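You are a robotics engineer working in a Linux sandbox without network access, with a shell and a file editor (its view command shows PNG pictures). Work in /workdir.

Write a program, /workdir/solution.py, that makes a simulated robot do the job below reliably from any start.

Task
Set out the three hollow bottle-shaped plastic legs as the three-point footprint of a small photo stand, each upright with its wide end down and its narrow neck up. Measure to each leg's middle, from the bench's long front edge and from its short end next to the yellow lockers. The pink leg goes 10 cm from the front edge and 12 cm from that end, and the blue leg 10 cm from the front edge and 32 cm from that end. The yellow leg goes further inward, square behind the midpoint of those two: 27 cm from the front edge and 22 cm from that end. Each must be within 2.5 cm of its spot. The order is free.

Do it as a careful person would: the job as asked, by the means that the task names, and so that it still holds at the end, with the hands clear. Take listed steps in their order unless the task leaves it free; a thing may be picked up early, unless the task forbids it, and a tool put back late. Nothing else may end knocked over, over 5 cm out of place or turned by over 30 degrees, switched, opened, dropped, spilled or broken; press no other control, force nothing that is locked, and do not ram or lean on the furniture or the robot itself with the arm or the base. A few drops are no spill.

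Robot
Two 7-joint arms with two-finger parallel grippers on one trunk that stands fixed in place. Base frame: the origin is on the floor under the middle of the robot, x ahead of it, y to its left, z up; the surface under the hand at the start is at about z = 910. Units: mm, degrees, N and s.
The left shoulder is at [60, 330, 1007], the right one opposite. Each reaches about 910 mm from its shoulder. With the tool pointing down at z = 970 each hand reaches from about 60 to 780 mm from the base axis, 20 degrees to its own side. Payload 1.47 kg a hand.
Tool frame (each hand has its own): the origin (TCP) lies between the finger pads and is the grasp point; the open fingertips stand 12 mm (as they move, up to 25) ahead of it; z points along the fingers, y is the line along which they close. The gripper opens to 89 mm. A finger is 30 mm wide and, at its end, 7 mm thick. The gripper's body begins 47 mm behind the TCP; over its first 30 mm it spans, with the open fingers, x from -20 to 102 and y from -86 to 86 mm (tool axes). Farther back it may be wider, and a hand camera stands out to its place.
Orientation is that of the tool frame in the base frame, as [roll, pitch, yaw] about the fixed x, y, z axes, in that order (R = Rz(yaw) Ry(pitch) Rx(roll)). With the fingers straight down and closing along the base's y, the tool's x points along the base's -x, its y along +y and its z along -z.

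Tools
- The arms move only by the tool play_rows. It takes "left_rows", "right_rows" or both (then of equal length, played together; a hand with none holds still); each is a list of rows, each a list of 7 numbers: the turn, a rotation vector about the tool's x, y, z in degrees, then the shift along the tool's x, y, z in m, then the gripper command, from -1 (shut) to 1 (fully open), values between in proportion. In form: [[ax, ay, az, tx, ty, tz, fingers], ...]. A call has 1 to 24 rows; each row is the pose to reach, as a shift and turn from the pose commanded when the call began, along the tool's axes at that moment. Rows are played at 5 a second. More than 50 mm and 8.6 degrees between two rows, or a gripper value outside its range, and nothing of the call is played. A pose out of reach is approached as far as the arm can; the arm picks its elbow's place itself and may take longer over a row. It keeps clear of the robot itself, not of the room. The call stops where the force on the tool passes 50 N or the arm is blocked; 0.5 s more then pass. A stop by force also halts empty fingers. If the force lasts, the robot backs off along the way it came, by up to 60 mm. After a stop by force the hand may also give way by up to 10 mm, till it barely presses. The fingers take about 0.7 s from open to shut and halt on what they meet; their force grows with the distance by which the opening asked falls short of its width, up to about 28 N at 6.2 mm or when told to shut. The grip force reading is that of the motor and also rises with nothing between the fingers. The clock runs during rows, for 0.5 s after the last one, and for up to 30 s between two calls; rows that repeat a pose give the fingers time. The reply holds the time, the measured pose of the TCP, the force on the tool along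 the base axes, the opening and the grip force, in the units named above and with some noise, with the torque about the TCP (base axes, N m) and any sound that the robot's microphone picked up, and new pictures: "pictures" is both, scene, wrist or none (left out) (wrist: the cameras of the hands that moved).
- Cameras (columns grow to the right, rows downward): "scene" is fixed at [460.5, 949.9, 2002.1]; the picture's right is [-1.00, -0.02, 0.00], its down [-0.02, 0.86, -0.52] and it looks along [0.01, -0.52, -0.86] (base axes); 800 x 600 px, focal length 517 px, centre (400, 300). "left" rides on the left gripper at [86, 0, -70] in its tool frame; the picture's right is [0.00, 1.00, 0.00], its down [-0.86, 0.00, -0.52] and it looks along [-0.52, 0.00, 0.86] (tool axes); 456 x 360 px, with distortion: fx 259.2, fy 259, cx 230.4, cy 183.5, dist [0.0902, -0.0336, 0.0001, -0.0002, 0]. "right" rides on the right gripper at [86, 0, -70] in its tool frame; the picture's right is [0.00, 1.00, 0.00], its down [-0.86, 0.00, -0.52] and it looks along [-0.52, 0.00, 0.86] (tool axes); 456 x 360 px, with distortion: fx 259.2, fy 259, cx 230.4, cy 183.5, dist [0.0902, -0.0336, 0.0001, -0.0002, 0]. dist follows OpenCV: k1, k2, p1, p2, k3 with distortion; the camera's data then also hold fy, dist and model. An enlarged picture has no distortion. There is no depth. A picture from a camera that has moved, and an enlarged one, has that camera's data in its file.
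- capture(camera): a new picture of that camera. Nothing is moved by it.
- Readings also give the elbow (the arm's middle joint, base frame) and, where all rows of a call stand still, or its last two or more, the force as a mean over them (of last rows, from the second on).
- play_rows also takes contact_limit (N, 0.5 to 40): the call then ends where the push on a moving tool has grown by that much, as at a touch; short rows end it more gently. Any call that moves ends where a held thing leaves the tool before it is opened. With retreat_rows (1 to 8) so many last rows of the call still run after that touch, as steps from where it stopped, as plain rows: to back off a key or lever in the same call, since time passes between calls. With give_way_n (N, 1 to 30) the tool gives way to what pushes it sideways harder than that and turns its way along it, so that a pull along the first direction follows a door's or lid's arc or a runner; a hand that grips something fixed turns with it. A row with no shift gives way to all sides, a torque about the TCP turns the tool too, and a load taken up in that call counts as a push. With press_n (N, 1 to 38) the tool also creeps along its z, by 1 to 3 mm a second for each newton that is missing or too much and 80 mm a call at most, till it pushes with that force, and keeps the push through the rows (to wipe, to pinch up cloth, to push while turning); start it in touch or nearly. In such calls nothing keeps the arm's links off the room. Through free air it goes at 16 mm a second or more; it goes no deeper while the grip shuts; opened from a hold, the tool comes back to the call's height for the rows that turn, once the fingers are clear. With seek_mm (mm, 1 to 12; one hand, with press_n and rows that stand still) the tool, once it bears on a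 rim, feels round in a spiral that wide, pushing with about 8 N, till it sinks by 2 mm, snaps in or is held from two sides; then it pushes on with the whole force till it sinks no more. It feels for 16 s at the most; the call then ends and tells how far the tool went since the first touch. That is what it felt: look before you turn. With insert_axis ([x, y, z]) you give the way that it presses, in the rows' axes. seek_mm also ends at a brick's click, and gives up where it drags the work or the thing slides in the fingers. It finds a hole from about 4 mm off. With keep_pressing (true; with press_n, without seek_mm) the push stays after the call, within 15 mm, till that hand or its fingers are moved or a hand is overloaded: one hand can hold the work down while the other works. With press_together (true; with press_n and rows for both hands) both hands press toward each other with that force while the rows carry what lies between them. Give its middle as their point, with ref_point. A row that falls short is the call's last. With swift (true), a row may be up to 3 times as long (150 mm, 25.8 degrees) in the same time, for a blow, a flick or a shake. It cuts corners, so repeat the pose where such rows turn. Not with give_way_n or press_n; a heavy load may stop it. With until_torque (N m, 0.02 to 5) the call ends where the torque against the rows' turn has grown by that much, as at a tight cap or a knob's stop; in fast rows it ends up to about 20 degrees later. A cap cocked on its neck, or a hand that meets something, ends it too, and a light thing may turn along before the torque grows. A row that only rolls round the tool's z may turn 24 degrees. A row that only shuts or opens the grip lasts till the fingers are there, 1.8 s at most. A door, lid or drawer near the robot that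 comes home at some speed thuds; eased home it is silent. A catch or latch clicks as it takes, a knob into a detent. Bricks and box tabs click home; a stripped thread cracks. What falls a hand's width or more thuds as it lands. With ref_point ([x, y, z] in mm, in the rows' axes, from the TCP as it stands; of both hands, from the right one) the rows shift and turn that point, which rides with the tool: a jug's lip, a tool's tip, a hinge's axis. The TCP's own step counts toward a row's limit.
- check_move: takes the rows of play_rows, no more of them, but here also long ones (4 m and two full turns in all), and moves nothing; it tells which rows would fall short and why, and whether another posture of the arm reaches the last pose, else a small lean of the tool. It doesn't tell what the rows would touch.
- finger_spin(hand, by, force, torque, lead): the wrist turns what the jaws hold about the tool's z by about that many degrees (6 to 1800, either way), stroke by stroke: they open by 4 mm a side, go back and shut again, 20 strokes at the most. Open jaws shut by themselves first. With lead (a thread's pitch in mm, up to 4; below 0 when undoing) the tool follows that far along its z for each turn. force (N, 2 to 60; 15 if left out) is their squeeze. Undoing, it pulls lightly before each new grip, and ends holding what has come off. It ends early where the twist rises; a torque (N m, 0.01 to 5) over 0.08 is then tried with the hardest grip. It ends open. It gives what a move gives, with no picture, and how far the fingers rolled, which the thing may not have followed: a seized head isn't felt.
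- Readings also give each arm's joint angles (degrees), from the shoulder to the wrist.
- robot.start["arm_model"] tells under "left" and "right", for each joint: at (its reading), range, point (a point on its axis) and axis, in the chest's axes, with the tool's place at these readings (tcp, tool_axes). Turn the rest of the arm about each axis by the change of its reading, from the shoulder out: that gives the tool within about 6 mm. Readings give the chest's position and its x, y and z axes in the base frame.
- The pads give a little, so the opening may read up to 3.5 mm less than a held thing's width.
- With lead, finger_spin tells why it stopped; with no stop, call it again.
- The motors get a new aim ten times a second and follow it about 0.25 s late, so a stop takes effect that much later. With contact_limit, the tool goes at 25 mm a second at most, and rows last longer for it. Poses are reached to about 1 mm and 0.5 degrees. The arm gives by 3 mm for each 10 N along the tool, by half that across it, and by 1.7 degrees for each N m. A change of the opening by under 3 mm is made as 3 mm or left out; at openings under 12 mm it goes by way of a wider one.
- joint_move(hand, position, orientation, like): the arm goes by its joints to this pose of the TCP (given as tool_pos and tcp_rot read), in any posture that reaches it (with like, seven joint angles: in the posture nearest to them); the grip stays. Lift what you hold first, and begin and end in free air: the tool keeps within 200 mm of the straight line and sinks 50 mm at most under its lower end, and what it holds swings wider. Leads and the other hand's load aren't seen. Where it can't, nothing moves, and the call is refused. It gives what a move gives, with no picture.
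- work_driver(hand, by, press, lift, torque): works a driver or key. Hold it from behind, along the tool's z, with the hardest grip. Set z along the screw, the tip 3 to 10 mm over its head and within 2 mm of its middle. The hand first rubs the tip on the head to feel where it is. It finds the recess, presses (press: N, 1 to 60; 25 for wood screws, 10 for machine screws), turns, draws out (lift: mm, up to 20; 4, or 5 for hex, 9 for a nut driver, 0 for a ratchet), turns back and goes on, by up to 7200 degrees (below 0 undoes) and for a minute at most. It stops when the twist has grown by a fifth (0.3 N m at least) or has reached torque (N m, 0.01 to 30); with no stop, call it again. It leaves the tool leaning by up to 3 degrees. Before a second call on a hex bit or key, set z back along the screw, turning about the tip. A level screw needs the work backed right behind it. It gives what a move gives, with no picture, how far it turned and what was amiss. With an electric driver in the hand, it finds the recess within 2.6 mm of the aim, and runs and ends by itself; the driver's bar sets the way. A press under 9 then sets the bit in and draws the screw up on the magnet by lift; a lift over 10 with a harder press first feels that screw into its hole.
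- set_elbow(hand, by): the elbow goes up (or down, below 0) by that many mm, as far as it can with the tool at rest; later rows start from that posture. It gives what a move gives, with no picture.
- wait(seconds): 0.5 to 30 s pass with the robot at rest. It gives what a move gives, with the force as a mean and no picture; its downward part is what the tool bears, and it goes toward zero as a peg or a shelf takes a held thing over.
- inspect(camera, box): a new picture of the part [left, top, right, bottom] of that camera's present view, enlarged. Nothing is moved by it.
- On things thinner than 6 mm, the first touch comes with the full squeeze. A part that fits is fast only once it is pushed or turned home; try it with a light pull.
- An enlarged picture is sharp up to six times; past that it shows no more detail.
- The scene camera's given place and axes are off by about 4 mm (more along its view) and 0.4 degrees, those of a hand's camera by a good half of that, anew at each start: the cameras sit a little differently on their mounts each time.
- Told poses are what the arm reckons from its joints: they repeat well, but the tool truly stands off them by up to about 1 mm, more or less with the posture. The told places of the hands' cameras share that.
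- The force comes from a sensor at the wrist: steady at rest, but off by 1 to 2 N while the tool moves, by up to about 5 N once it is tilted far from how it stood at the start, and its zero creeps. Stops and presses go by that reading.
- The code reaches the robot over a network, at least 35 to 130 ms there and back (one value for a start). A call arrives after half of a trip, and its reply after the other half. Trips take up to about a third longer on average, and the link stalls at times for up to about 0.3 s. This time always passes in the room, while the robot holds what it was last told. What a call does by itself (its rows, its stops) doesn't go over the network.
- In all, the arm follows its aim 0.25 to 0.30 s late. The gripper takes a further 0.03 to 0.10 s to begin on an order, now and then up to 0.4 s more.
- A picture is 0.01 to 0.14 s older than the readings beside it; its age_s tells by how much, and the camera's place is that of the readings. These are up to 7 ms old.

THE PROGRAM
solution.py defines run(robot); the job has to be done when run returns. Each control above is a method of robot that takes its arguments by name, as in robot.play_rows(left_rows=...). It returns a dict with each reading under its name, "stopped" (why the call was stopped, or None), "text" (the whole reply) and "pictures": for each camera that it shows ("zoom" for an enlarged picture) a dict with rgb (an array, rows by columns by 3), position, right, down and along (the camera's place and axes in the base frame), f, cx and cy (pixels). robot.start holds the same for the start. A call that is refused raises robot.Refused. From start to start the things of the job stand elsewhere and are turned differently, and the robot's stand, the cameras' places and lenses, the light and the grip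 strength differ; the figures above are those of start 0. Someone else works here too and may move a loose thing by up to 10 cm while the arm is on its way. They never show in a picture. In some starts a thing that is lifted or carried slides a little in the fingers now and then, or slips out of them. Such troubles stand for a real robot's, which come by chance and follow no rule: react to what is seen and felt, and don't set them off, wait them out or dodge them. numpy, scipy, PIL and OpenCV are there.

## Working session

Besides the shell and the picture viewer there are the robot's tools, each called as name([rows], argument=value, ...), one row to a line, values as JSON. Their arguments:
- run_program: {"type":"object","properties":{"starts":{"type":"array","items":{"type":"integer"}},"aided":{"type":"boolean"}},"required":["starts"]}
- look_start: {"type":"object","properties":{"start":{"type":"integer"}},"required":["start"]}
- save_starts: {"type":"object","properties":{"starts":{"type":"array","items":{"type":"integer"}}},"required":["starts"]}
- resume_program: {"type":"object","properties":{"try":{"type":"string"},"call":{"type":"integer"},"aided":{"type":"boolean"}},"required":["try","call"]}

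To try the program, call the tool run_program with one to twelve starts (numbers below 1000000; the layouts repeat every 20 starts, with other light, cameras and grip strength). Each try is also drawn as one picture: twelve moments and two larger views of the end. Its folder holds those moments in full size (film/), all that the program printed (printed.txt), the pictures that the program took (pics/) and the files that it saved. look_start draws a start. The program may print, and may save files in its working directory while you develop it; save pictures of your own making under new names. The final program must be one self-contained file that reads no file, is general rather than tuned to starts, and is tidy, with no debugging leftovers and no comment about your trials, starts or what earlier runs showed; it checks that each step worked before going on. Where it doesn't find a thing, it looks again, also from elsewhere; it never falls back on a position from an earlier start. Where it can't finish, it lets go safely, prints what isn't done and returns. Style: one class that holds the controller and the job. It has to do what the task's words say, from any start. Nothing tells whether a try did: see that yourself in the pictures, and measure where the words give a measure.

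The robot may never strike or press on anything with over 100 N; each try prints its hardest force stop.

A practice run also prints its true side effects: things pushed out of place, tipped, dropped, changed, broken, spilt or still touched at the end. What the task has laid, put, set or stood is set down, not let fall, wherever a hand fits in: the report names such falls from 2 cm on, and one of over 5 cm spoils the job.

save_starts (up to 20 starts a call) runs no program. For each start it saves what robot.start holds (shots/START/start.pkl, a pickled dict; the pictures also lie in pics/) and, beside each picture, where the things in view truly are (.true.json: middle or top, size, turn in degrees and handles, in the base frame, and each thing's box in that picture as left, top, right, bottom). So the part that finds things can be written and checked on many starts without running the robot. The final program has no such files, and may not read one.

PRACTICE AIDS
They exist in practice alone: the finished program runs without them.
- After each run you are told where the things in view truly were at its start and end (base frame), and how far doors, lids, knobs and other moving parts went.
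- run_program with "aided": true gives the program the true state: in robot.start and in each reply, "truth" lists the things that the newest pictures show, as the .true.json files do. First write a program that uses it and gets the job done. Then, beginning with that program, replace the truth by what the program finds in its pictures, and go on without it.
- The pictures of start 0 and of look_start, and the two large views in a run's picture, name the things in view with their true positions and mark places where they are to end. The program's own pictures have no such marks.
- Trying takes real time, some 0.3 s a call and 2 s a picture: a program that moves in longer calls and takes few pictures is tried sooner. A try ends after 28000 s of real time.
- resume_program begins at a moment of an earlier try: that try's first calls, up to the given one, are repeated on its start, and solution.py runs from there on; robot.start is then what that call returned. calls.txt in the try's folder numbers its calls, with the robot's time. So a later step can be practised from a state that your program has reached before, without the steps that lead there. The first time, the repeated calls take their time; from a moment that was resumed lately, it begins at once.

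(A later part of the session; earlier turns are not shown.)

```bash
cd /workdir && wc -l main.py && cat main.py | sed -n 1,420p
```

```text
920 main.py
"""Set out three bottle-shaped legs as the three-point footprint of a photo stand.

The hand cameras measure the bench's front edge and locker end, find the legs and
map what else stands on the bench. Each leg is then taken by its neck, carried to
its spot and lowered until it touches. The bench is looked over after every move,
and a leg that has been shifted, has slipped or has fallen over is dealt with again.

Units are mm, degrees and N, in the robot's base frame. A hand pose is
(x, y, z, yaw, lean): yaw is the azimuth of the hand's camera side, and lean tips
the fingers from straight down toward that side. The closing axis stays level.
"""

from types import SimpleNamespace

import cv2
import numpy as np
from scipy import ndimage
from scipy.spatial.transform import Rotation


class LegSetter:
    """The controller and the job."""

    # Distances of each leg's spot from the bench's front edge and from its locker end.
    SPOTS = {"pink": (100.0, 120.0), "blue": (100.0, 320.0), "yellow": (270.0, 220.0)}
    TOLERANCE = 25.0
    NEAT = 11.0                 # a leg farther than this from its spot is set again
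    MAX_MOVES = 24
    BENCH_Z = 910.0

    # A leg: hue, and (distance from its middle toward the neck, outer radius) along its axis.
    HUES = {"pink": 344.0, "blue": 223.0, "yellow": 42.0}
    PROFILE = np.array([(-25.0, 25.0), (-10.0, 25.0), (10.0, 16.0), (25.0, 16.0)])
    WALL = 3.0
    LYING = -14.4               # elevation of the axis of a leg that lies on its side
    WAYS = [(0.0, 90.0), (0.0, -90.0), *zip(np.arange(0.0, 360.0, 7.5), [LYING] * 48)]
    SATURATIONS = (0.3, 0.14)   # a leg's sides pale where they are seen at a grazing angle
    SURE_UPRIGHT, SURE_FALLEN = (0.68, 0.75), (0.76, 0.93)  # least fit, least share in view
    EDGE_SLOPE = 0.016          # change of log brightness per pixel that counts as an edge

    # The hand.
    SIDE = {"left": 1.0, "right": -1.0}
    FULL_OPENING = 89.0
    PAD_HALF_WIDTH = 15.0
    BITE = 13.0                 # length of the leg that the pads cover
    HOVER = 70.0
    CARRY_GAP = 15.0            # a leg is carried low and slowly, so that a fall does not topple it
    CARRY_SHIFT = 18.0
    TOUCH = 5.0
    FIRM_GRIP = 6.0
    SLACK = 32.0                # how much wider than the leg the fingers open
    ELBOW_ROOM = 68.0           # least distance between the middles of two legs when setting one down
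    ARM_REACH, WRIST, WRIST_OFFSET = 632.0, 247.0, 76.0
    REST_JOINTS = (-21.0, -49.0, -8.0, 133.0, 31.0, 68.0, -58.0)
    ROW_SHIFT, ROW_TURN, MAX_ROWS = 45.0, 8.0, 24

    # Poses of the left hand, high up and near the robot; the right hand mirrors them.
    REST = (390.0, 400.0, 1200.0, -25.0, 45.0)
    LOOKOUTS = ((450.0, 200.0, 1200.0, -18.0, 28.0), (450.0, 120.0, 1200.0, -25.0, 50.0),
                (400.0, 300.0, 1260.0, 0.0, 25.0), (430.0, 330.0, 1230.0, 15.0, 55.0))

    # The obstacle map: cell size, its lower corner and its number of cells in x, y and z.
    CELL = 10.0
    MAP_ORIGIN = np.array([100.0, -800.0, BENCH_Z])
    MAP_SHAPE = (105, 170, 50)
    MIN_GAP, AMPLE_GAP = 5.0, 25.0
    DETOURS = [(rise, swerve) for rise in (0, 20, 45, 80, 130) for swerve in (0, 70, -70, 140, -140)]

    def __init__(self, robot):
        self.robot = robot
        self.state = dict(robot.start)
        self.arms = robot.start["arm_model"]
        self.chest = np.array(robot.start["chest position"], float)
        self.jaws = {hand: self.FULL_OPENING for hand in self.SIDE}
        self.corner = None      # where the front edge meets the locker end
        self.bench_axes = None  # rows: inward from the front edge, along it from the end
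        self.legs = {}
        self.tries = dict.fromkeys(self.SPOTS, 0)
        cells = np.stack(np.indices(self.MAP_SHAPE[:2]), -1)
        self.cells = self.MAP_ORIGIN[:2] + self.CELL * cells
        self.ceiling = self.CELL * self.MAP_SHAPE[2]
        self.heights = np.full(self.MAP_SHAPE[:2], self.ceiling)
        self.free_distance = None

    # ------------------------------------------------------------------ pictures

    @staticmethod
    def project(picture, points):
        """Pixels (column, row) at which a picture shows base-frame points."""
        rays = np.asarray(points, float) - picture["position"]
        depth = np.maximum(rays @ picture["along"], 1.0)
        x, y = rays @ picture["right"] / depth, rays @ picture["down"] / depth
        k1, k2 = picture.get("dist", (0.0, 0.0))[:2]
        r2 = np.minimum(x * x + y * y, 1.5)
        stretch = 1 + k1 * r2 + k2 * r2 * r2
        return np.stack([picture["cx"] + picture["f"] * x * stretch,
                         picture["cy"] + picture.get("fy", picture["f"]) * y * stretch], -1) - 0.5

    @staticmethod
    def on_plane(picture, pixels, z):
        """(x, y) at which the rays through pixels meet the level plane at height z."""
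        pixels = np.asarray(pixels, float) + 0.5
        lens = np.array([[picture["f"], 0, picture["cx"]],
                         [0, picture.get("fy", picture["f"]), picture["cy"]], [0, 0, 1]])
        flat = cv2.undistortPoints(pixels.reshape(-1, 1, 2), lens,
                                   np.asarray(picture.get("dist", np.zeros(5)))).reshape(pixels.shape)
        rays = flat[..., :1] * picture["right"] + flat[..., 1:] * picture["down"] + picture["along"]
        run = (z - picture["position"][2]) / np.minimum(rays[..., 2:], -1e-3)
        return picture["position"][:2] + rays[..., :2] * run

    def analyse(self, camera, picture):
        """Split a picture into bare bench top, edges and fingers, and balance its colours."""
        rgb = picture["rgb"].astype(np.float32)
        soft = cv2.GaussianBlur(rgb, (0, 0), 1.2)
        pixels = np.stack(np.indices(rgb.shape[:2])[::-1], -1)
        ground = self.on_plane(picture, pixels, self.BENCH_Z)
        ahead = (np.abs(ground[..., 0] - 600) < 280) & (np.abs(ground[..., 1] - 100) < 480)
        value = soft.max(2)
        bright = np.percentile(value[ahead] if ahead.any() else value, 90)
        level = np.log(soft + 25)
        slope = np.hypot(cv2.Sobel(level, -1, 1, 0), cv2.Sobel(level, -1, 0, 1)).max(2) / 8
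        pale = (soft.min(2) > 0.62 * value) & (value > 0.45 * bright)
        regions, count = ndimage.label(ndimage.binary_opening(pale & (slope < self.EDGE_SLOPE), iterations=2))
        top = regions == 1 + np.bincount(regions[ahead], minlength=count + 2)[1:].argmax()
        white = np.median(rgb[top], 0) if top.any() else np.full(3, bright)
        hsv = cv2.cvtColor(rgb / np.maximum(white, 1).astype(np.float32), cv2.COLOR_RGB2HSV)
        return SimpleNamespace(camera=camera, picture=picture, ground=ground, slope=slope, hsv=hsv,
                               top=ndimage.binary_dilation(top, np.ones((3, 3)), iterations=2),
                               fingers=self.finger_mask(camera, picture))

    def finger_mask(self, camera, picture):
        """The pixels that a hand's own fingers may cover."""
        mask = np.zeros(picture["rgb"].shape[:2], np.uint8)
        if camera in self.SIDE:
            half = self.opening(camera) / 2
            tip = self.fingertip(2 * half) + 3
            position, rotation = self.tool(camera)
            outline = [(half - 2, tip), (half + 8, tip), (half + 22, -45), (half - 6, -45)]
            for side in (1, -1):
                corners = position + np.array([(x, side * y, z) for x in (-18, 18) for y, z in outline]) @ rotation.T
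                cv2.fillConvexPoly(mask, cv2.convexHull(self.project(picture, corners).astype(np.int32)), 1)
        return mask > 0

    def view(self, camera):
        """Take and analyse a new picture."""
        return self.analyse(camera, self.robot.capture(camera=camera)["pictures"][camera])

    # ------------------------------------------------------------------ the bench

    def fit_corner(self, view):
        """(corner, axes) of the bench from a view that looks down on it, or None."""
        slope, eye = view.slope, view.picture["position"][:2]
        ridge = (slope >= ndimage.maximum_filter1d(slope, 5, 0)) | (slope >= ndimage.maximum_filter1d(slope, 5, 1))
        rim = ndimage.binary_dilation(view.top, iterations=15) & ~view.fingers & ridge & (slope > self.EDGE_SLOPE)
        points, weights = view.ground[rim] - eye, np.minimum(slope[rim] / (4 * self.EDGE_SLOPE), 1.0) ** 2
        bins = np.arange(-451.0, 0.0, 2.0)

        def support(direction):
            """Weight of edge pixels on each line across direction, from the outside up to the camera."""
            return np.convolve(np.histogram(points @ direction, bins, weights=weights)[0], [0.5, 1, 1, 1, 0.5], "same")

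        frames = [Rotation.from_euler("z", turn, degrees=True).as_matrix()[:2, :2].T
                  for turn in np.arange(-15, 15.01, 0.25)]
        axes = max(frames, key=lambda frame: sum((support(direction) ** 2).sum() for direction in frame))

        def bounds_top(direction, offset):
            """Whether the bench top is seen to reach up to that line and no farther."""
            depth = (view.ground - eye) @ direction - offset
            inside, outside = (view.top[~view.fingers & (np.abs(depth - strip) < 40)] for strip in (50, -50))
            return min(inside.size, outside.size) > 300 and outside.mean() < 0.4 * inside.mean()

        distances = []
        for direction in axes:
            lines, offsets = support(direction), points @ direction
            peaks = (lines >= ndimage.maximum_filter1d(lines, 9)) & (lines > max(50.0, 0.3 * lines.max()))
            borders = [offset for offset in bins[:-1][peaks] + 1 if bounds_top(direction, offset)]
            if not borders:
                return None
            on_innermost = np.abs(offsets - borders[-1]) < 5
            distances.append(np.average(offsets[on_innermost], weights=weights[on_innermost]))
        return eye + np.array(distances) @ axes, axes

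    def from_corner(self, xy):
        """Distances of points from the front edge and from the locker end."""
        return (np.asarray(xy)[..., :2] - self.corner) @ self.bench_axes.T

    def spot(self, colour):
        """Where the leg of that colour is to stand."""
        return self.corner + np.array(self.SPOTS[colour]) @ self.bench_axes

    def carve(self, view):
        """Lower the obstacle map wherever a hand camera sees through to the bare bench."""
        rows, columns = view.top.shape
        for height in np.arange(0.0, 250.0, self.CELL):
            unsettled = self.heights > height
            cells = self.cells[unsettled]
            points = np.column_stack([cells, np.full(len(cells), self.BENCH_Z + height)])
            u, v = np.round(self.project(view.picture, points)).astype(int).T
            seen = (u >= 0) & (u < columns) & (v >= 0) & (v < rows)
            seen[seen] = view.top[v[seen], u[seen]]
            self.heights[unsettled] = np.where(seen, height, self.heights[unsettled])
        self.free_distance = None

    def obstacle_heights(self):
        """Heights of all but the legs; furniture is widened for handles that overhang."""
        heights = self.heights.copy()
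        for leg in self.legs.values():
            heights[np.linalg.norm(self.cells - leg.middle[:2], axis=-1) < 42] = 0
        inward, along = np.moveaxis(self.from_corner(self.cells), -1, 0)
        heights[(inward < 15) | ((along < 15) & (along > -280))] = 0
        furniture = ndimage.binary_opening(heights > 150, np.ones((9, 9)))
        heights[ndimage.distance_transform_edt(~furniture) * self.CELL <= 30] = self.ceiling
        return heights

    def obstacle_distance(self, points):
        """Distance of points from the nearest mapped obstacle."""
        if self.free_distance is None:
            levels = self.CELL * (np.arange(self.MAP_SHAPE[2]) + 0.5)
            free = levels > self.obstacle_heights()[..., None]
            self.free_distance = (ndimage.distance_transform_edt(free) - 0.5) * self.CELL
        index = (points - self.MAP_ORIGIN) / self.CELL - (0, 0, 0.5)
        return ndimage.map_coordinates(self.free_distance, np.moveaxis(index, -1, 0), order=1, mode="nearest")

    # ------------------------------------------------------------------ the legs

    @staticmethod
    def direction(heading, elevation):
        """Unit vector with that azimuth and elevation."""
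        heading, elevation = np.radians(heading), np.radians(elevation)
        return np.array([np.cos(heading) * np.cos(elevation), np.sin(heading) * np.cos(elevation), np.sin(elevation)])

    def resting_leg(self, xy, heading=0.0, elevation=90.0):
        """A leg that touches the bench; heading and elevation tell where its neck points."""
        axis = self.direction(heading, elevation)
        depth = (self.PROFILE[:, 1] * np.hypot(*axis[:2]) - self.PROFILE[:, 0] * axis[2]).max()
        return SimpleNamespace(middle=np.array([*xy[:2], self.BENCH_Z + depth]), axis=axis,
                               heading=heading, elevation=elevation)

    def draw_leg(self, leg, eye, to_pixels, shape):
        """Masks of a leg's outline and of the opening that faces the eye."""
        across = self.direction(leg.heading + 90, 0)
        angles = np.linspace(0, 2 * np.pi, 20, endpoint=False)[:, None]
        circle = np.cos(angles) * across + np.sin(angles) * self.direction(leg.heading, leg.elevation + 90)
        facing = self.PROFILE[-1 if (eye - leg.middle) @ leg.axis > 0 else 0]
        sections = np.vstack([self.PROFILE, facing - (0, self.WALL)])
        rings = leg.middle + sections[:, None, :1] * leg.axis + sections[:, None, 1:] * circle
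        rings = np.round(to_pixels(rings) * 16).astype(np.int32)
        outline, opening = np.zeros(shape, np.uint8), np.zeros(shape, np.uint8)
        for i in range(len(self.PROFILE) - 1):
            cv2.fillConvexPoly(outline, cv2.convexHull(np.vstack(rings[i:i + 2])), 1, shift=4)
        cv2.fillConvexPoly(opening, rings[-1], 1, shift=4)
        return outline > 0, opening > 0

    def fit_blob(self, view, blob):
        """Explain a blob by each way of resting: a list of legs, each with its fit."""
        picture, pixels = view.picture, np.argwhere(blob)[:, ::-1]
        zoom = 80 / np.ptp(pixels, axis=0).max()
        origin = pixels.mean(0) - 80 / zoom
        warp = zoom * np.column_stack([np.eye(2), -origin])
        blob, visible, value = (cv2.warpAffine(layer.astype(np.float32), warp, (160, 160))
                                for layer in (blob, blob | ~view.fingers, view.hsv[..., 2]))
        blob, visible = blob > 0.5, visible > 0.5
        dark = blob & (value < 0.62 * np.percentile(value[blob], 70))

        def to_pixels(points):
            return (self.project(picture, points) - origin) * zoom

        def centre(mask):
            moments = cv2.moments(mask.view(np.uint8), True)
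            pixel = np.array([moments["m10"], moments["m01"]]) / max(moments["m00"], 1)
            return self.on_plane(picture, pixel / zoom + origin, self.BENCH_Z + 22)

        target, fits = centre(blob), []
        for way in self.WAYS:
            xy = target
            for _ in range(5):
                leg = self.resting_leg(xy, *way)
                outline, opening = self.draw_leg(leg, picture["position"], to_pixels, blob.shape)
                shown = outline & visible
                step = target - centre(shown)
                if np.linalg.norm(step) < 0.5:
                    break
                xy = xy + step
            wrong_shade = (opening ^ dark) & blob & outline
            leg.fit = ((shown & blob).sum() - 0.5 * wrong_shade.sum()) / (shown | blob).sum()
            leg.shown = shown.sum() / max(outline.sum(), 1)
            fits.append(leg)
        return fits

    def blobs(self, view, colour):
        """Patches of that colour on the bench that are about as large as a leg."""
        hue, saturation, value = np.moveaxis(view.hsv, -1, 0)
        in_hue = (np.abs((hue - self.HUES[colour] + 180) % 360 - 180) < 20) & (value > 0.05)
        for least in self.SATURATIONS:
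            tinted = ndimage.binary_closing(ndimage.binary_opening(in_hue & (saturation > least)), iterations=2)
            labels, count = ndimage.label(ndimage.binary_fill_holes(tinted))
            for label in 1 + np.flatnonzero(np.bincount(labels.ravel(), minlength=count + 1)[1:] > 60):
                blob = labels == label
                xy = self.on_plane(view.picture, np.argwhere(blob).mean(0)[::-1], self.BENCH_Z + 25)
                distance = np.linalg.norm((*xy, self.BENCH_Z + 25) - view.picture["position"])
                area = blob.sum() * (distance / view.picture["f"]) ** 2
                on_bench = (self.from_corner(view.ground[blob]).min(1) > 0).mean() > 0.25 and xy.max() < 1050
                if on_bench and 500 < area < 6000 and np.percentile(saturation[blob], 88) > 0.45:
                    yield blob

    def sight(self, view, colour):
        """The fits of the blob of that colour that looks most like a leg, or None."""
        best, best_fit = None, 0.0
        for blob in self.blobs(view, colour):
            fits = self.fit_blob(view, blob)
            leg = max(fits, key=lambda leg: leg.fit)
            least_fit, least_shown = self.SURE_UPRIGHT if leg.elevation == 90 else self.SURE_FALLEN
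            if leg.fit > max(best_fit, least_fit) and leg.shown > least_shown:
                best, best_fit = fits, leg.fit
        return best

    def locate(self, views, colour):
        """The leg of that colour as views of one moment show it, or None."""
        sightings = []
        for view in views:
            fits = self.sight(view, colour)
            if fits:
                leg = max(fits, key=lambda leg: leg.fit)
                ray = view.picture["position"] - leg.middle
                error = (3.0 + 0.012 * (ray @ ray) / ray[2]) / leg.shown ** 2
                sightings.append((error, leg, fits))
        if not sightings:
            return None
        error, surest, choices = min(sightings, key=lambda sighting: sighting[0])
        agreeing = [(1 / other_error ** 2, [way.fit for way in fits]) for other_error, leg, fits in sightings
                    if np.linalg.norm(leg.middle - surest.middle) < 20 + other_error]
        votes = np.average([fits for _, fits in agreeing], 0, [weight for weight, _ in agreeing])
        votes[0] += 0.02
        leg = choices[votes.argmax()]
        leg.error = error
        return leg

    def look(self, *cameras, held=None):
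        """Bring the legs and the map up to date; returns the colours that were seen."""
        views = [self.view(camera) for camera in cameras]
        seen = set()
        for colour in self.SPOTS:
            leg, known = None if colour == held else self.locate(views, colour), self.legs.get(colour)
            if leg is None:
                continue
            seen.add(colour)
            if known is None or leg.error < 1.3 * known.error or np.linalg.norm(leg.middle - known.middle) > leg.error:
                self.legs[colour] = leg
        for view in views:
            if view.camera in self.SIDE and held is None:
                self.carve(view)
        self.free_distance = None
        return seen

    def offset(self, colour):
        """How far a leg is from its spot; infinite unless it is known to stand upright."""
        leg = self.legs.get(colour)
        if leg is None or leg.elevation != 90:
            return np.inf
        return np.linalg.norm(leg.middle[:2] - self.spot(colour))

    def unfinished(self):
        """The colours of the legs that still need moving; each try makes the demand a little milder."""
        return [colour for colour in self.SPOTS if self.offset(colour) > self.NEAT + min(self.tries[colour], 8)]

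    def room(self, xy, colour):
        """Distance from a point to the nearest leg of another colour."""
        return min((np.linalg.norm(leg.middle[:2] - xy) for other, leg in self.legs.items() if other != colour),
                   default=np.inf)

    # ------------------------------------------------------------------ hand and arm geometry

    @classmethod
    def frame(cls, pose):
        """The tool's rotation matrix at a pose."""
        x, z = cls.direction(pose[3], pose[4]), cls.direction(pose[3], pose[4] - 90)
        return np.column_stack([x, cls.direction(pose[3] - 90, 0), z])

    def tool(self, hand):
        """Measured position and rotation matrix of a tool."""
        return (np.array(self.state[f"{hand}_tool_pos"], float),
                Rotation.from_euler("xyz", self.state[f"{hand}_tcp_rot"], degrees=True).as_matrix())

    def joints(self, hand):
        return np.array(self.state[f"{hand}_joint angles"], float)

    def opening(self, hand):
        return self.state[f"{hand}_opening"]

    def fingertip(self, opening):
        """How far the fingertips stand ahead of the TCP."""
        return 25.0 - 13.0 * (max(opening, 0.0) / self.FULL_OPENING) ** 2.6

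    def bearing(self, hand, xy):
        """Azimuth of a point as seen from a shoulder."""
        shoulder = self.chest + self.arms[hand]["point"][0]
        return np.degrees(np.arctan2(xy[1] - shoulder[1], xy[0] - shoulder[0]))

    def pose(self, hand):
        """A hand's measured pose, its yaw counted through the wrist's real turn."""
        position, rotation = self.tool(hand)
        yaw = np.degrees(np.arctan2(rotation[0, 1], -rotation[1, 1]))
        rough = self.bearing(hand, position) + self.SIDE[hand] * self.joints(hand)[6]
        lean = np.degrees(np.arctan2(rotation[2, 0], -rotation[2, 2]))
        return np.array([*position, rough + (yaw - rough + 180) % 360 - 180, lean])

    def mirrored(self, hand, pose):
        return np.array(pose) * (1, self.SIDE[hand], 1, self.SIDE[hand], 1)

    @staticmethod
    def raised(pose, by):
        return pose + (0, 0, by, 0, 0)

    def steps(self, waypoints, shift, turn=ROW_TURN):
        """Poses along waypoints, without the first, no farther apart than a row may be."""
        poses = []
        for start, end in zip(waypoints, waypoints[1:]):
            change = end - start
            count = int(np.ceil(max(np.linalg.norm(change[:3]) / shift, np.linalg.norm(change[3:]) / turn)))
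            poses += [start + change * (i + 1) / count for i in range(count)]
```

```bash
cd /workdir && sed -n 420,920p main.py; cat mk.sh; ls dbg
```

```text
            poses += [start + change * (i + 1) / count for i in range(count)]
        return poses or [waypoints[-1]]

    def links(self, hand, joints):
        """Points and axes of the joints, and the tool's position and rotation, at joint angles."""
        arm = self.arms[hand]
        rotation, shift, points, axes = np.eye(3), self.chest, [], []
        for point, axis, angle in zip(np.array(arm["point"]), np.array(arm["axis"]), np.radians(joints - arm["at"])):
            points.append(rotation @ point + shift)
            axes.append(rotation @ axis)
            rotation = rotation @ cv2.Rodrigues(angle * axis)[0]
            shift = points[-1] - rotation @ point
        return np.array(points), np.array(axes), rotation @ arm["tcp"] + shift, rotation @ np.array(arm["tool_axes"]).T

    def follow(self, hand, joints, waypoints):
        """Joint angles at the end of a way and balls that cover the arm along it; None if out of reach."""
        limits, balls = np.array(self.arms[hand]["range"]) + (6, -6), []
        for pose in self.steps(waypoints, self.ROW_SHIFT):
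            wanted = self.frame(pose)
            for _ in range(6):
                points, axes, position, rotation = self.links(hand, joints)
                miss = np.concatenate([(pose[:3] - position) / 300, cv2.Rodrigues(wanted @ rotation.T)[0][:, 0]])
                if np.linalg.norm(miss) < 0.005:
                    break
                jacobian = np.hstack([np.cross(axes, position - points) / 300, axes]).T
                step = jacobian.T @ np.linalg.solve(jacobian @ jacobian.T + 1e-3 * np.eye(6), miss)
                joints = joints + np.degrees(step)
            else:
                return None
            shoulder, elbow, wrist = points[0], points[3], points[5]
            stretched = np.linalg.norm(wrist - shoulder) > self.ARM_REACH
            if stretched or (joints < limits[:, 0]).any() or (joints > limits[:, 1]).any():
                return None
            balls += [(*(elbow + share * (wrist - elbow)), 60.0) for share in (0.0, 0.25, 0.5, 0.75)]
            balls += [(*(wrist + across * axes[5]), 48.0) for across in (-55.0, 0.0, 55.0)]
        return joints, np.array(balls)

    def hand_balls(self, opening):
        """Balls (x, y, z, radius) in the tool frame that cover the hand."""
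        half, tip = opening / 2, self.fingertip(opening)
        finger = [(8, half + 3, tip - 8, 8), (-8, half + 3, tip - 8, 8), (6, half + 7, tip - 26, 11),
                  (-6, half + 7, tip - 26, 11), (0, half + 12, tip - 48, 16), (0, 52 + 0.44 * half, -56, 17),
                  (0, 25, -77, 34), (0, 18, -115, 38)]
        middle = [(92, 0, -82, 24), (62, 0, -110, 14), (-42, 0, -90, 22), (-42, 0, -118, 22),
                  (0, 0, -165, 44), (0, 0, -210, 44), (0, 0, -255, 46)]
        return np.vstack([finger, np.array(finger) * (1, -1, 1, 1), middle])

    def swept(self, balls, poses):
        """Tool-frame balls as they stand at each of the poses."""
        return np.vstack([np.column_stack([pose[:3] + balls[:, :3] @ self.frame(pose).T, balls[:, 3]])
                          for pose in poses])

    def gap(self, balls, ignore=None):
        """Least distance of balls from the map's obstacles and from the legs but one; 0 if they meet the bench."""
        centres = balls[:, :3]
        if (centres[:, 2] - balls[:, 3]).min() < self.BENCH_Z:
            return 0.0
        distance = self.obstacle_distance(centres)
        for colour, leg in self.legs.items():
            if colour != ignore:
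                for along, radius in ((-12.0, 28.0), (13.0, 20.0)):
                    to_leg = np.linalg.norm(centres - leg.middle - along * leg.axis, axis=1) - radius
                    distance = np.minimum(distance, to_leg)
        return (distance - balls[:, 3]).min()

    # ------------------------------------------------------------------ planning

    def route(self, hand, joints, start, end, balls, held=None):
        """(waypoints, joint angles at the end) of a clear way between two poses, or None."""
        needed = min(self.AMPLE_GAP, self.gap(self.swept(balls, [start, end]), held) - 3)
        sideways = self.direction(np.degrees(np.arctan2(*(end - start)[1::-1])) + 90, 0)
        for rise, swerve in self.DETOURS:
            level = min(start[2], end[2]) + rise
            first, last = (self.raised(pose, max(0.0, level - pose[2])) for pose in (start, end))
            middle = (first + last) / 2 + (*(swerve * sideways), 0, 0)
            if held and swerve and self.from_corner(middle).min() < 80:
                continue
            waypoints = [start, first, middle, last, end]
            if self.gap(self.swept(balls, [start, *self.steps(waypoints, 15.0)]), held) >= needed:
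                arm = self.follow(hand, joints, waypoints)
                if arm and self.gap(arm[1], held) >= self.MIN_GAP:
                    return waypoints, arm[0]
        return None

    def grip(self, leg, yaw, lean):
        """(pose, width): how the pads take the end of a leg that is nearer to the hand."""
        rotation = self.frame((0, 0, 0, yaw, lean))
        by_neck = leg.axis @ rotation[:, 2] < 0.1
        outward, width = (leg.axis, 2 * self.PROFILE[-1, 1]) if by_neck else (-leg.axis, 2 * self.PROFILE[0, 1])
        # The leg's axis passes 10 mm behind the middle of the fingertip and leaves the pad BITE from the leg's end.
        across, _, along = np.maximum(np.abs(outward @ rotation), 1e-3)
        to_pad_edge = min(10.0 / along, self.PAD_HALF_WIDTH / across)
        tip = leg.middle + outward * (self.PROFILE[-1, 0] - self.BITE + to_pad_edge) + 10.0 * rotation[:, 2]
        tip[2] = max(tip[2], self.BENCH_Z + 4 + self.PAD_HALF_WIDTH * abs(rotation[2, 0]))
        return np.array([*(tip - self.fingertip(width) * rotation[:, 2]), yaw, lean]), width

    def release_pose(self, leg, pick, xy, yaw, lean):
        """The pose at which a leg taken at pick touches the bench at xy."""
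        turn = self.frame((0, 0, 0, yaw, lean)) @ self.frame(pick).T
        axis = turn @ leg.axis
        laid = self.resting_leg(xy, yaw, np.degrees(np.arcsin(np.clip(axis[2], -1, 1))))
        return np.array([*(laid.middle + turn @ (pick[:3] - leg.middle)), yaw, lean])

    def yaws(self, hand, xy):
        """The yaws that the wrist has room for at a place."""
        bearing = self.bearing(hand, xy)
        return [yaw for yaw in np.arange(-240.0, 241.0, 15.0) if abs(yaw - bearing) < 150]

    def grip_choices(self, hand, leg):
        """(yaw, lean when taken, lean when set down, cost) of the ways to move a leg or to turn it up."""
        if leg.elevation == 90:
            return [(yaw, lean, lean, lean) for yaw in self.yaws(hand, leg.middle) for lean in (0, 15, 30, 45)]
        if leg.elevation == -90:
            return [(yaw, -25, 45, 0) for yaw in self.yaws(hand, leg.middle)]
        choices = []
        for half_turns in range(-3, 2):
            yaw = leg.heading + 180 * half_turns
            if abs(yaw - self.bearing(hand, leg.middle)) < 175:
                choices += [(yaw, lean, lean, 500 + lean) for lean in (0, 15, 30, 45)]
                if half_turns % 2 == 0:
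                    choices += [(yaw, -15, 70, 0), (yaw, -15, 62, 20)]
        return choices

    def pose_cost(self, hand, pose, balls, colour):
        """Cost of coming straight down to a pose; None if that is plainly too far or too tight."""
        wrist = pose[:3] + (0, 0, self.HOVER) - self.WRIST * self.frame(pose)[:, 2]
        reach = np.linalg.norm(wrist - self.chest - self.arms[hand]["point"][0]) - self.WRIST_OFFSET
        if reach > self.ARM_REACH:
            return None
        gap = self.gap(self.swept(balls, [self.raised(pose, by) for by in np.linspace(0, self.HOVER, 5)]), colour)
        if gap < self.MIN_GAP:
            return None
        twist = abs(pose[3] - self.bearing(hand, pose))
        return (6 * max(0.0, self.AMPLE_GAP - gap) + max(0.0, reach - self.ARM_REACH + 60)
                + twist * (0.15 + abs(pose[4]) / 100))

    def shaft(self, hand, joints, top, bottom, colour):
        """Joint angles after going straight from top to bottom; None if the arm cannot."""
        arm = self.follow(hand, joints, [top, bottom])
        return arm[0] if arm and self.gap(arm[1], colour) >= self.MIN_GAP else None

    def plan_delivery(self, hand, joints, colour, pick, width, lean, targets):
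        """Ways to bring a leg from pick to one of the targets, best first."""
        leg, balls = self.legs[colour], self.hand_balls(width + self.SLACK)
        releases = []
        for rank, xy in enumerate(targets):
            for yaw in self.yaws(hand, xy):
                release = self.release_pose(leg, pick, xy, yaw, lean)
                cost = self.pose_cost(hand, release, balls, colour)
                if cost is not None:
                    releases.append((cost + 0.1 * abs(yaw - pick[3]) + 10 * rank, len(releases), xy, release))
        load = np.vstack([self.hand_balls(width), (*((leg.middle - pick[:3]) @ self.frame(pick)), 36.0)])
        lifted = self.raised(pick, self.CARRY_GAP)
        for _, _, xy, release in sorted(releases)[:8]:
            over = self.raised(release, self.CARRY_GAP)
            carry = self.route(hand, joints, lifted, over, load, colour)
            if carry and self.shaft(hand, carry[1], self.raised(release, self.HOVER), release, colour) is not None:
                yield SimpleNamespace(load=load, carry=carry[0], release=release, target=xy)

    def plan(self, colour, targets, hands):
        """The best way found to move a leg to one of the targets, or None."""
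        leg, picks = self.legs[colour], []
        for hand in hands:
            now = self.pose(hand)
            far = min(np.linalg.norm(xy - (self.chest + self.arms[hand]["point"][0])[:2]) for xy in targets)
            for yaw, lean, last_lean, cost in self.grip_choices(hand, leg):
                pick, width = self.grip(leg, yaw, lean)
                strain = self.pose_cost(hand, pick, self.hand_balls(width + self.SLACK), colour)
                if strain is not None:
                    stay = -40 if self.is_at(hand, self.raised(pick, self.HOVER)) else 0.05 * abs(yaw - now[3])
                    cost += strain + stay + 0.3 * max(0.0, far - 550)
                    picks.append((cost, len(picks), hand, pick, width, last_lean))
        failures = {}
        for _, _, hand, pick, width, last_lean in sorted(picks):
            kind = (hand, pick[4], last_lean)
            if failures.get(kind, 0) >= 4:
                continue
            failures[kind] = failures.get(kind, 0) + 1
            hover = self.raised(pick, self.HOVER)
            approach = self.route(hand, self.joints(hand), self.pose(hand), hover, self.hand_balls(self.FULL_OPENING))
            joints = approach and self.shaft(hand, approach[1], hover, pick, colour)
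            if joints is None:
                continue
            for delivery in self.plan_delivery(hand, joints, colour, pick, width, last_lean, targets):
                leave = self.raised(delivery.release, self.HOVER)
                if self.in_reach(hand, [*approach[0], pick, *delivery.carry, delivery.release, leave]):
                    return SimpleNamespace(colour=colour, targets=targets, hand=hand, approach=approach[0],
                                           pick=pick, width=width, **vars(delivery))
        return None

    def free_places(self, colour):
        """Clear places, well apart and nearest to its spot first, where a leg can stand for a while."""
        cells = self.cells[::2, ::2].reshape(-1, 2)
        clear = self.obstacle_distance(np.column_stack([cells, np.full(len(cells), self.BENCH_Z + 10)])) > 90
        cells = cells[clear & (self.from_corner(cells).min(1) > 90)]
        avoid = [self.spot(other) for other in self.SPOTS if other != colour] + [self.legs[colour].middle[:2]]
        places = []
        for xy in sorted(cells, key=lambda xy: np.linalg.norm(xy - self.spot(colour))):
            if self.room(xy, colour) > 110 and all(np.linalg.norm(xy - other) > 90 for other in avoid + places):
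                places.append(xy)
        return places[:8]

    def next_move(self, colours):
        """A move that brings one of the legs onto its spot or else helps toward that; None if there is none."""
        room = {colour: self.room(self.spot(colour), colour) for colour in colours if colour in self.legs}
        order = sorted(room, key=lambda name: (self.tries[name] // 3, -min(room[name], 140), self.offset(name)))
        for colour in order:
            targets = [self.spot(colour)] if room[colour] > self.ELBOW_ROOM else []
            if self.legs[colour].elevation != 90:
                targets = (targets if room[colour] > 110 else []) + self.free_places(colour)
            plan = targets and self.plan(colour, targets, self.SIDE)
            if plan:
                return plan
        for colour in order:
            leg = self.legs[colour]
            in_the_way = any(np.linalg.norm(leg.middle[:2] - self.spot(other)) < 90 for other in room if other != colour)
            places = self.free_places(colour)
            if not in_the_way:
                places = [xy for xy in places if np.linalg.norm(xy - self.spot(colour)) < self.offset(colour) - 60]
            plan = places and self.plan(colour, places, self.SIDE)
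            if plan:
                return plan
        return None

    # ------------------------------------------------------------------ moving

    def rows(self, hand, poses):
        """Rows for play_rows that lead from where the hand is through poses."""
        position, rotation = self.tool(hand)
        fingers = 2 * self.jaws[hand] / self.FULL_OPENING - 1
        return [[*Rotation.from_matrix(rotation.T @ self.frame(pose)).as_rotvec(degrees=True).tolist(),
                 *((pose[:3] - position) @ rotation / 1000).tolist(), float(fingers)] for pose in poses]

    def in_reach(self, hand, waypoints):
        """Whether the robot itself finds that a hand can follow waypoints."""
        poses = self.steps(waypoints, 1000.0, 40.0)
        reply = self.robot.check_move(**{f"{hand}_rows": self.rows(hand, poses[:self.MAX_ROWS])})
        return "fall short" not in reply["text"]

    def is_at(self, hand, pose):
        change = pose - self.pose(hand)
        return np.linalg.norm(change[:3]) < 14 and np.linalg.norm(change[3:]) < 9

    def play(self, hand, waypoints, shift=ROW_SHIFT, **options):
        """Move through waypoints; returns why the move was stopped, or None."""
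        poses = self.steps([self.pose(hand), *waypoints], shift)
        for first in range(0, len(poses), self.MAX_ROWS):
            rows = self.rows(hand, poses[first:first + self.MAX_ROWS])
            self.state.update(self.robot.play_rows(**{f"{hand}_rows": rows}, **options))
            if self.state["stopped"]:
                return self.state["stopped"]
        return None

    def go(self, hand, *waypoints):
        """Move through free air, and check that the hand has arrived."""
        stopped = self.play(hand, waypoints)
        if stopped or not self.is_at(hand, waypoints[-1]):
            raise RuntimeError(f"the {hand} hand did not arrive ({stopped or 'it fell short'})")

    def feel_down(self, hand, pose, shift):
        """Go slowly to a pose below; returns how far above it the hand met something, or None."""
        stopped = self.play(hand, [pose], shift, contact_limit=self.TOUCH)
        return self.pose(hand)[2] - pose[2] if stopped else None

    def set_jaws(self, hand, opening):
        self.jaws[hand] = opening
        row = [0.0] * 6 + [float(2 * opening / self.FULL_OPENING - 1)]
        self.state.update(self.robot.play_rows(**{f"{hand}_rows": [row] * 2}))

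    def holding(self, hand):
        return self.jaws[hand] == 0 and self.opening(hand) > 15

    def travel(self, hand, pose):
        """Take an empty hand to a pose by a clear way."""
        way = self.route(hand, self.joints(hand), self.pose(hand), pose, self.hand_balls(self.FULL_OPENING))
        if way is None:
            raise RuntimeError(f"no clear way for the {hand} hand")
        self.jaws[hand] = self.FULL_OPENING
        self.go(hand, *way[0][1:])

    def take_rest_posture(self, hand):
        """From high up near the robot, swing an arm to its rest pose with the elbow up."""
        rest = self.mirrored(hand, self.REST)
        orientation = Rotation.from_matrix(self.frame(rest)).as_euler("xyz", degrees=True)
        self.state.update(self.robot.joint_move(hand=hand, position=rest[:3].tolist(),
                                                orientation=orientation.tolist(), like=list(self.REST_JOINTS)))
        if not self.is_at(hand, rest):
            raise RuntimeError(f"the {hand} arm did not reach its rest pose")

    def rest(self):
        """Bring both hands to their rest poses, from where they overlook the bench."""
        for hand in self.SIDE:
            rest = self.mirrored(hand, self.REST)
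            if not self.is_at(hand, rest):
                try:
                    self.travel(hand, rest)
                except RuntimeError:
                    now = self.pose(hand)
                    self.play(hand, [self.raised(now, 60), np.array([rest[0], now[1], rest[2], *now[3:]])], 20.0)
            if np.abs(self.joints(hand) - self.REST_JOINTS).max() > 25 or not self.is_at(hand, rest):
                self.take_rest_posture(hand)

    # ------------------------------------------------------------------ steps of the job

    def footprint_lookout(self):
        """A pose from which the right hand's camera looks straight down on the three spots."""
        middle = np.mean([self.spot(colour) for colour in self.SPOTS], 0)
        return np.array([middle[0] - 25, middle[1], self.BENCH_Z + 250, 10.0, 30.0])

    def measure_bench(self):
        """Find the front edge and the locker end, from several places until two views agree."""
        lookouts = [self.mirrored("right", pose) for pose in self.LOOKOUTS]
        found = []
        while lookouts:
            self.go("right", lookouts.pop(0))
            view = self.view("right")
            self.carve(view)
            edges = self.fit_corner(view)
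            if edges is None:
                continue
            self.corner, self.bench_axes = edges
            for corner, axes in found:
                if np.linalg.norm(corner - self.corner) < 8 and np.abs(axes - self.bench_axes).max() < 0.03:
                    self.corner, self.bench_axes = (corner + self.corner) / 2, (axes + self.bench_axes) / 2
                    return
            if len(found) < 3:
                lookouts.insert(0, self.footprint_lookout() + (0, 20 * len(found), 0, 0, 0))
            found.append(edges)
        self.corner = None
        raise RuntimeError("the bench's front edge and locker end were not found")

    def search(self, thorough):
        """Look over the bench from other places: until all legs are known or, if thorough, from all of them."""
        for hand in self.SIDE:
            for pose in self.LOOKOUTS:
                if thorough or len(self.legs) < len(self.SPOTS):
                    self.go(hand, self.mirrored(hand, pose))
                    self.look(hand, "scene")
            self.rest()

    def hover_over(self, plan):
        """Go over the leg and look, anew if it is not where the plan has it; returns the plan that holds, or None."""
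        colour, hand = plan.colour, plan.hand
        for _ in range(5):
            self.jaws[hand] = self.FULL_OPENING
            self.go(hand, *plan.approach[1:])
            self.legs[colour].error = np.inf
            if colour not in self.look(hand) and colour not in self.look("scene", *self.SIDE):
                del self.legs[colour]
                raise RuntimeError(f"the {colour} leg is no longer in sight")
            if colour not in self.unfinished():
                return None
            targets = [xy for xy in plan.targets if self.room(xy, colour) > self.ELBOW_ROOM]
            plan = targets and self.plan(colour, targets, [hand])
            if not plan:
                raise RuntimeError(f"the {hand} hand cannot move the {colour} leg as things stand now")
            if self.is_at(hand, plan.approach[-1]):
                return plan
        raise RuntimeError(f"the {colour} leg keeps changing its place")

    def pick_up(self, plan):
        """Lower the open fingers around the leg, check that it is between them, grip and lift."""
        colour, hand = plan.colour, plan.hand
        self.jaws[hand] = plan.width + self.SLACK
        self.go(hand, plan.approach[-1])
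        short = self.feel_down(hand, plan.pick, 5.0)
        if short is not None and short > 4:
            raise RuntimeError(f"the fingers met something on the way down to the {colour} leg")
        expected = dict(self.legs)
        self.look(hand, "scene")
        for other, leg in expected.items():
            if np.linalg.norm(self.legs[other].middle - leg.middle) > (9 if other == colour else 30):
                raise RuntimeError(f"the {other} leg is no longer where it was")
        self.set_jaws(hand, 0.0)
        if abs(self.opening(hand) - plan.width) > 9:
            self.set_jaws(hand, plan.width + self.SLACK)
            raise RuntimeError(f"the fingers did not close on the {colour} leg")
        self.carry(plan, plan.carry[0])

    def carry(self, plan, *waypoints):
        """Move with the leg in short stages, and check after each that it is still firmly held."""
        hand = plan.hand
        poses = self.steps([self.pose(hand), *waypoints], self.CARRY_SHIFT)
        for stage in np.array_split(poses, len(poses) // 8 + 1):
            stopped = self.play(hand, stage)
            if not self.holding(hand) or self.state[f"{hand}_gripper_force"] < self.FIRM_GRIP:
                raise RuntimeError(f"the {plan.colour} leg slipped in the fingers")
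            if stopped or not self.is_at(hand, stage[-1]):
                raise RuntimeError(f"the {plan.colour} leg did not arrive ({stopped or 'the hand fell short'})")

    def set_down(self, plan, z):
        """Lower the held leg until it touches the bench, which is expected at TCP height z; let go and rise."""
        hand, now = plan.hand, self.pose(plan.hand)
        del self.legs[plan.colour]
        self.feel_down(hand, self.raised(now, z - 8 - now[2]), 3.0)
        self.set_jaws(hand, plan.width + self.SLACK)
        self.go(hand, self.raised(self.pose(hand), self.HOVER))

    def move_leg(self, plan):
        """Carry out a move and check what came of it."""
        self.pick_up(plan)
        self.carry(plan, *plan.carry[1:])
        self.look(plan.hand, "scene", held=plan.colour)
        if self.room(plan.target, plan.colour) < self.ELBOW_ROOM - 8:
            raise RuntimeError(f"another leg now stands where the {plan.colour} leg was to go")
        self.set_down(plan, plan.release[2])
        if plan.colour not in self.look(plan.hand):
            raise RuntimeError(f"the {plan.colour} leg is not seen where it was set down")

    def put_aside(self, plan):
        """Set a held leg down where it is if there is room, or else on the nearest clear place."""
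        hand, colour, now = plan.hand, plan.colour, self.pose(plan.hand)
        middle = self.swept(plan.load, [now])[-1, :2]
        if self.room(middle, colour) < 55 or self.obstacle_distance(np.array([[*middle, self.BENCH_Z]]))[0] < 28:
            for xy in sorted(self.free_places(colour), key=lambda xy: np.linalg.norm(xy - middle)):
                way = self.route(hand, self.joints(hand), now, now + (*(xy - middle), 0, 0, 0), plan.load, colour)
                if way and self.in_reach(hand, way[0]):
                    self.play(hand, way[0][1:], self.CARRY_SHIFT)
                    break
        self.set_down(plan, min(plan.pick[2], plan.release[2]))

    def recover(self, plan):
        """After a setback in a move, set down what is still held and lift the hand off the bench."""
        hand, now = plan.hand, self.pose(plan.hand)
        if self.holding(hand):
            self.put_aside(plan)
        elif now[2] < plan.pick[2] + self.HOVER - 10:
            if self.jaws[hand] == 0:
                self.legs.pop(plan.colour, None)
            self.play(hand, [self.raised(now, self.HOVER)], 20.0)

    def attempt(self, plan):
        """Go over a leg and move it; whatever happens, the hand ends empty and off the bench."""
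        self.tries[plan.colour] += 1
        plan = self.hover_over(plan)
        if plan:
            try:
                self.move_leg(plan)
            except (RuntimeError, self.robot.Refused):
                self.recover(plan)
                raise

    def check_footprint(self):
        """Measure all legs afresh from straight above; returns whether they are right."""
        self.travel("right", self.footprint_lookout())
        self.legs.clear()
        self.look("right", "left", "scene")
        self.rest()
        return not self.unfinished()

    def work(self):
        """Move legs until a fresh look finds all of them on their spots, or nothing more can be done."""
        idle = 0
        for _ in range(self.MAX_MOVES):
            try:
                self.rest()
                if not self.unfinished() and self.check_footprint():
                    return
                self.look("left", "right", "scene")
                self.search(thorough=idle > 0)
                plan = self.next_move(self.unfinished())
                if plan:
                    idle = 0
                    self.attempt(plan)
                elif self.unfinished():
                    idle += 1
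                    if idle > 2:
                        break
            except (RuntimeError, self.robot.Refused) as setback:
                print(f"Setback: {setback}.")
        self.rest()
        self.check_footprint()

    def do_job(self):
        """Do the whole job and tell how it ended."""
        try:
            for hand in self.SIDE:
                self.carve(self.analyse(hand, self.robot.start["pictures"][hand]))
                self.take_rest_posture(hand)
            self.measure_bench()
            self.work()
        except (RuntimeError, self.robot.Refused) as setback:
            print(f"Stopped: {setback}.")
        self.report()

    def report(self):
        for colour in self.SPOTS:
            leg = self.legs.get(colour)
            if leg is None:
                print(f"Not done: the {colour} leg was not found.")
            elif leg.elevation != 90:
                print(f"Not done: the {colour} leg does not stand upright.")
            else:
                inward, along = self.from_corner(leg.middle)
                verdict = "Done" if self.offset(colour) <= self.TOLERANCE else "Not done"
                print(f"{verdict}: the {colour} leg stands {inward:.0f} mm from the front edge "
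                      f"and {along:.0f} mm from the end.")


def run(robot):
    LegSetter(robot).do_job()
#!/bin/bash
cd /workdir
case $1 in
final) cp main.py solution.py;;
*) cat main.py dbg/tail.py $2 > solution.py;;
esac
python -m py_compile solution.py
col.py
data.py
e.py
ed.py
fm.py
fp.py
hand.py
hook_lay.py
kin.py
m0.png
m1.png
m2.png
m3.png
m4.png
mont.py
prof.py
replay.py
ring.py
seg.py
show.py
summ.py
tail.py
test_perc.py
v1.py
why.py
z.png
```

```bash
cd /workdir && cat dbg/ed.py dbg/hook_lay.py dbg/tail.py dbg/summ.py; ls; ls runs 2>/dev/null | head -50
```

```text
class Ed:
    def __init__(s,f='/workdir/main.py'): s.f=f; s.s=open(f).read()
    def rep(s,a,b):
        assert s.s.count(a)==1,(s.s.count(a),a)
        s.s=s.s.replace(a,b)
    def between(s,a,b,new):
        i=s.s.index(a); j=s.s.index(b,i); s.s=s.s[:i]+new+s.s[j:]
    def save(s): open(s.f,'w').write(s.s)


def HOOK(job, r, notes):
    """Test only: lay one leg on its side, then let the program do the job."""
    for hand in job.SIDE:
        job.carve(job.analyse(hand, r.start["pictures"][hand]))
        job.take_rest_posture(hand)
    job.measure_bench()
    job.look("left", "right", "scene")
    job.search(False)
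    seed = int(abs(r.start["left_tool_pos"][0] * 10) + abs(r.start["right_tool_pos"][2] * 10))
    rng = np.random.default_rng(seed)
    colour = min(job.legs, key=lambda c: np.linalg.norm(job.legs[c].middle[:2] - (520, 50)))
    choices = job.grip_choices
    lean0, lean1 = ((45, -28), (0, -0), (45, -28))[0]
    turn = rng.uniform(-150, 150)
    job.grip_choices = lambda hand, leg: [(yaw, 45, -30, 0) for yaw in job.yaws(hand, leg.middle)]
    cost = job.pose_cost
    job.pose_cost = lambda hand, pose, balls, c: (None if cost(hand, pose, balls, c) is None else cost(hand, pose, balls, c) + (3 * abs(pose[3] - turn) if pose[4] < 0 else 0))
    plan = job.plan(colour, job.free_places(colour), job.SIDE)
    notes.append(f"LAY {colour} turn {turn:.0f}")
    for _ in range(3):
        try:
            job.attempt(plan)
            break
        except RuntimeError as e:
            print("hook:", e)
            job.rest(); job.look("left", "right", "scene"); job.search(False)
            if job.legs[colour].elevation != 90: break
            plan = job.plan(colour, job.free_places(colour), job.SIDE)
    job.grip_choices, job.pose_cost = choices, cost
    notes.append("LAID")
    job.work()
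    job.report()


# ---------------------------------------------------------------- development wrapper
class Logged:
    def __init__(self, robot):
        self._r, self.start, self.Refused, self.log = robot, robot.start, robot.Refused, [("start", {}, robot.start)]

    def __getattr__(self, name):
        def call(**kw):
            try:
                reply = getattr(self._r, name)(**kw)
            except self.Refused as e:
                self.log.append((name, kw, {"text": "REFUSED " + str(e)}))
                raise
            self.log.append((name, kw, reply))
            return reply
        return call


def run(robot):
    import pickle, time
    r = Logged(robot)
    job = LegSetter(r)
    notes = []

    def trace(name, show):
        inner = getattr(job, name)

        def outer(*a, **k):
            t = time.process_time()
            out = inner(*a, **k)
            notes.append(f"[{len(r.log) - 1}] {name} {show(out, *a)} ({time.process_time() - t:.1f}s)")
            return out
        setattr(job, name, outer)

    f = lambda v: np.round(v).astype(int).tolist()
    trace("look", lambda out, *a: f"{a} " + " ".join(f"{c}{'' if c in out else '?'} {np.round(l.middle[:2], 1).tolist()} el{l.elevation:.0f} e{l.error:.0f}" for c, l in job.legs.items()))
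    trace("plan", lambda p, *a: f"{a[0]} " + ("None" if not p else f"{p.hand} pick {f(p.pick)} release {f(p.release)} approach {len(p.approach)} carry {len(p.carry)}"))
    trace("feel_down", lambda out, *a: f"{out} {job.state['stopped']}")
    trace("set_jaws", lambda out, *a: f"{a} -> {job.opening(a[0])}")
    trace("fit_corner", lambda out, *a: f"{out and (np.round(out[0], 1).tolist(), round(float(np.degrees(out[1][0, 1])), 2))}")
    trace("take_rest_posture", lambda out, *a: f"{a} {job.joints(a[0])}")
    trace("recover", lambda out, *a: a[0].colour)
    try:
        HOOK(job, r, notes) if "HOOK" in globals() else job.do_job()
    finally:
        open("notes.txt", "w").write("\n".join(notes) + "\n")
        pickle.dump((r.log, job.heights), open("log.pkl", "wb"))
import sys,re,glob; sys.path.insert(0,'/workdir/dbg')
from replay import *
pre=sys.argv[1]
for run in [r for r in allruns() if r.startswith(pre)]:
    n=open(f'/workdir/runs/{run}/notes.txt').read(); p=open(f'/workdir/runs/{run}/printed.txt').read()
    touch=[round(float(x)-8,1) for x in re.findall(r'feel_down (-?[\d.]+)',n)]
    plans=re.findall(r'plan (\w+) (\w+) pick \[(.*?)\] release \[(.*?)\]',n)
    log,_=runlog(run)
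    heard=[(i,r['text'].split('heard:')[1].split('\n')[0]) for i,(_,_,r) in enumerate(log) if 'heard:' in r.get('text','')]
    print(run,touch,[l[9:] for l in p.split('\n') if l.startswith('Setback')],heard)
__pycache__
dbg
main.py
mk.sh
pics
runs
shots
solution.py
start0
002_start4
003_start4
004_start0
004_start10
004_start12
004_start16
004_start17
004_start19
004_start4
004_start6
004_start9
005_start0
006_start1
006_start2
006_start3
006_start4
007_start10
007_start11
007_start12
007_start5
007_start6
007_start7
007_start8
007_start9
008_start13
008_start14
008_start15
008_start16
008_start17
008_start18
008_start19
008_start6
008_start9
009_start1
009_start21
009_start22
009_start23
009_start24
009_start25
009_start29
009_start30
010_start2
010_start8
```

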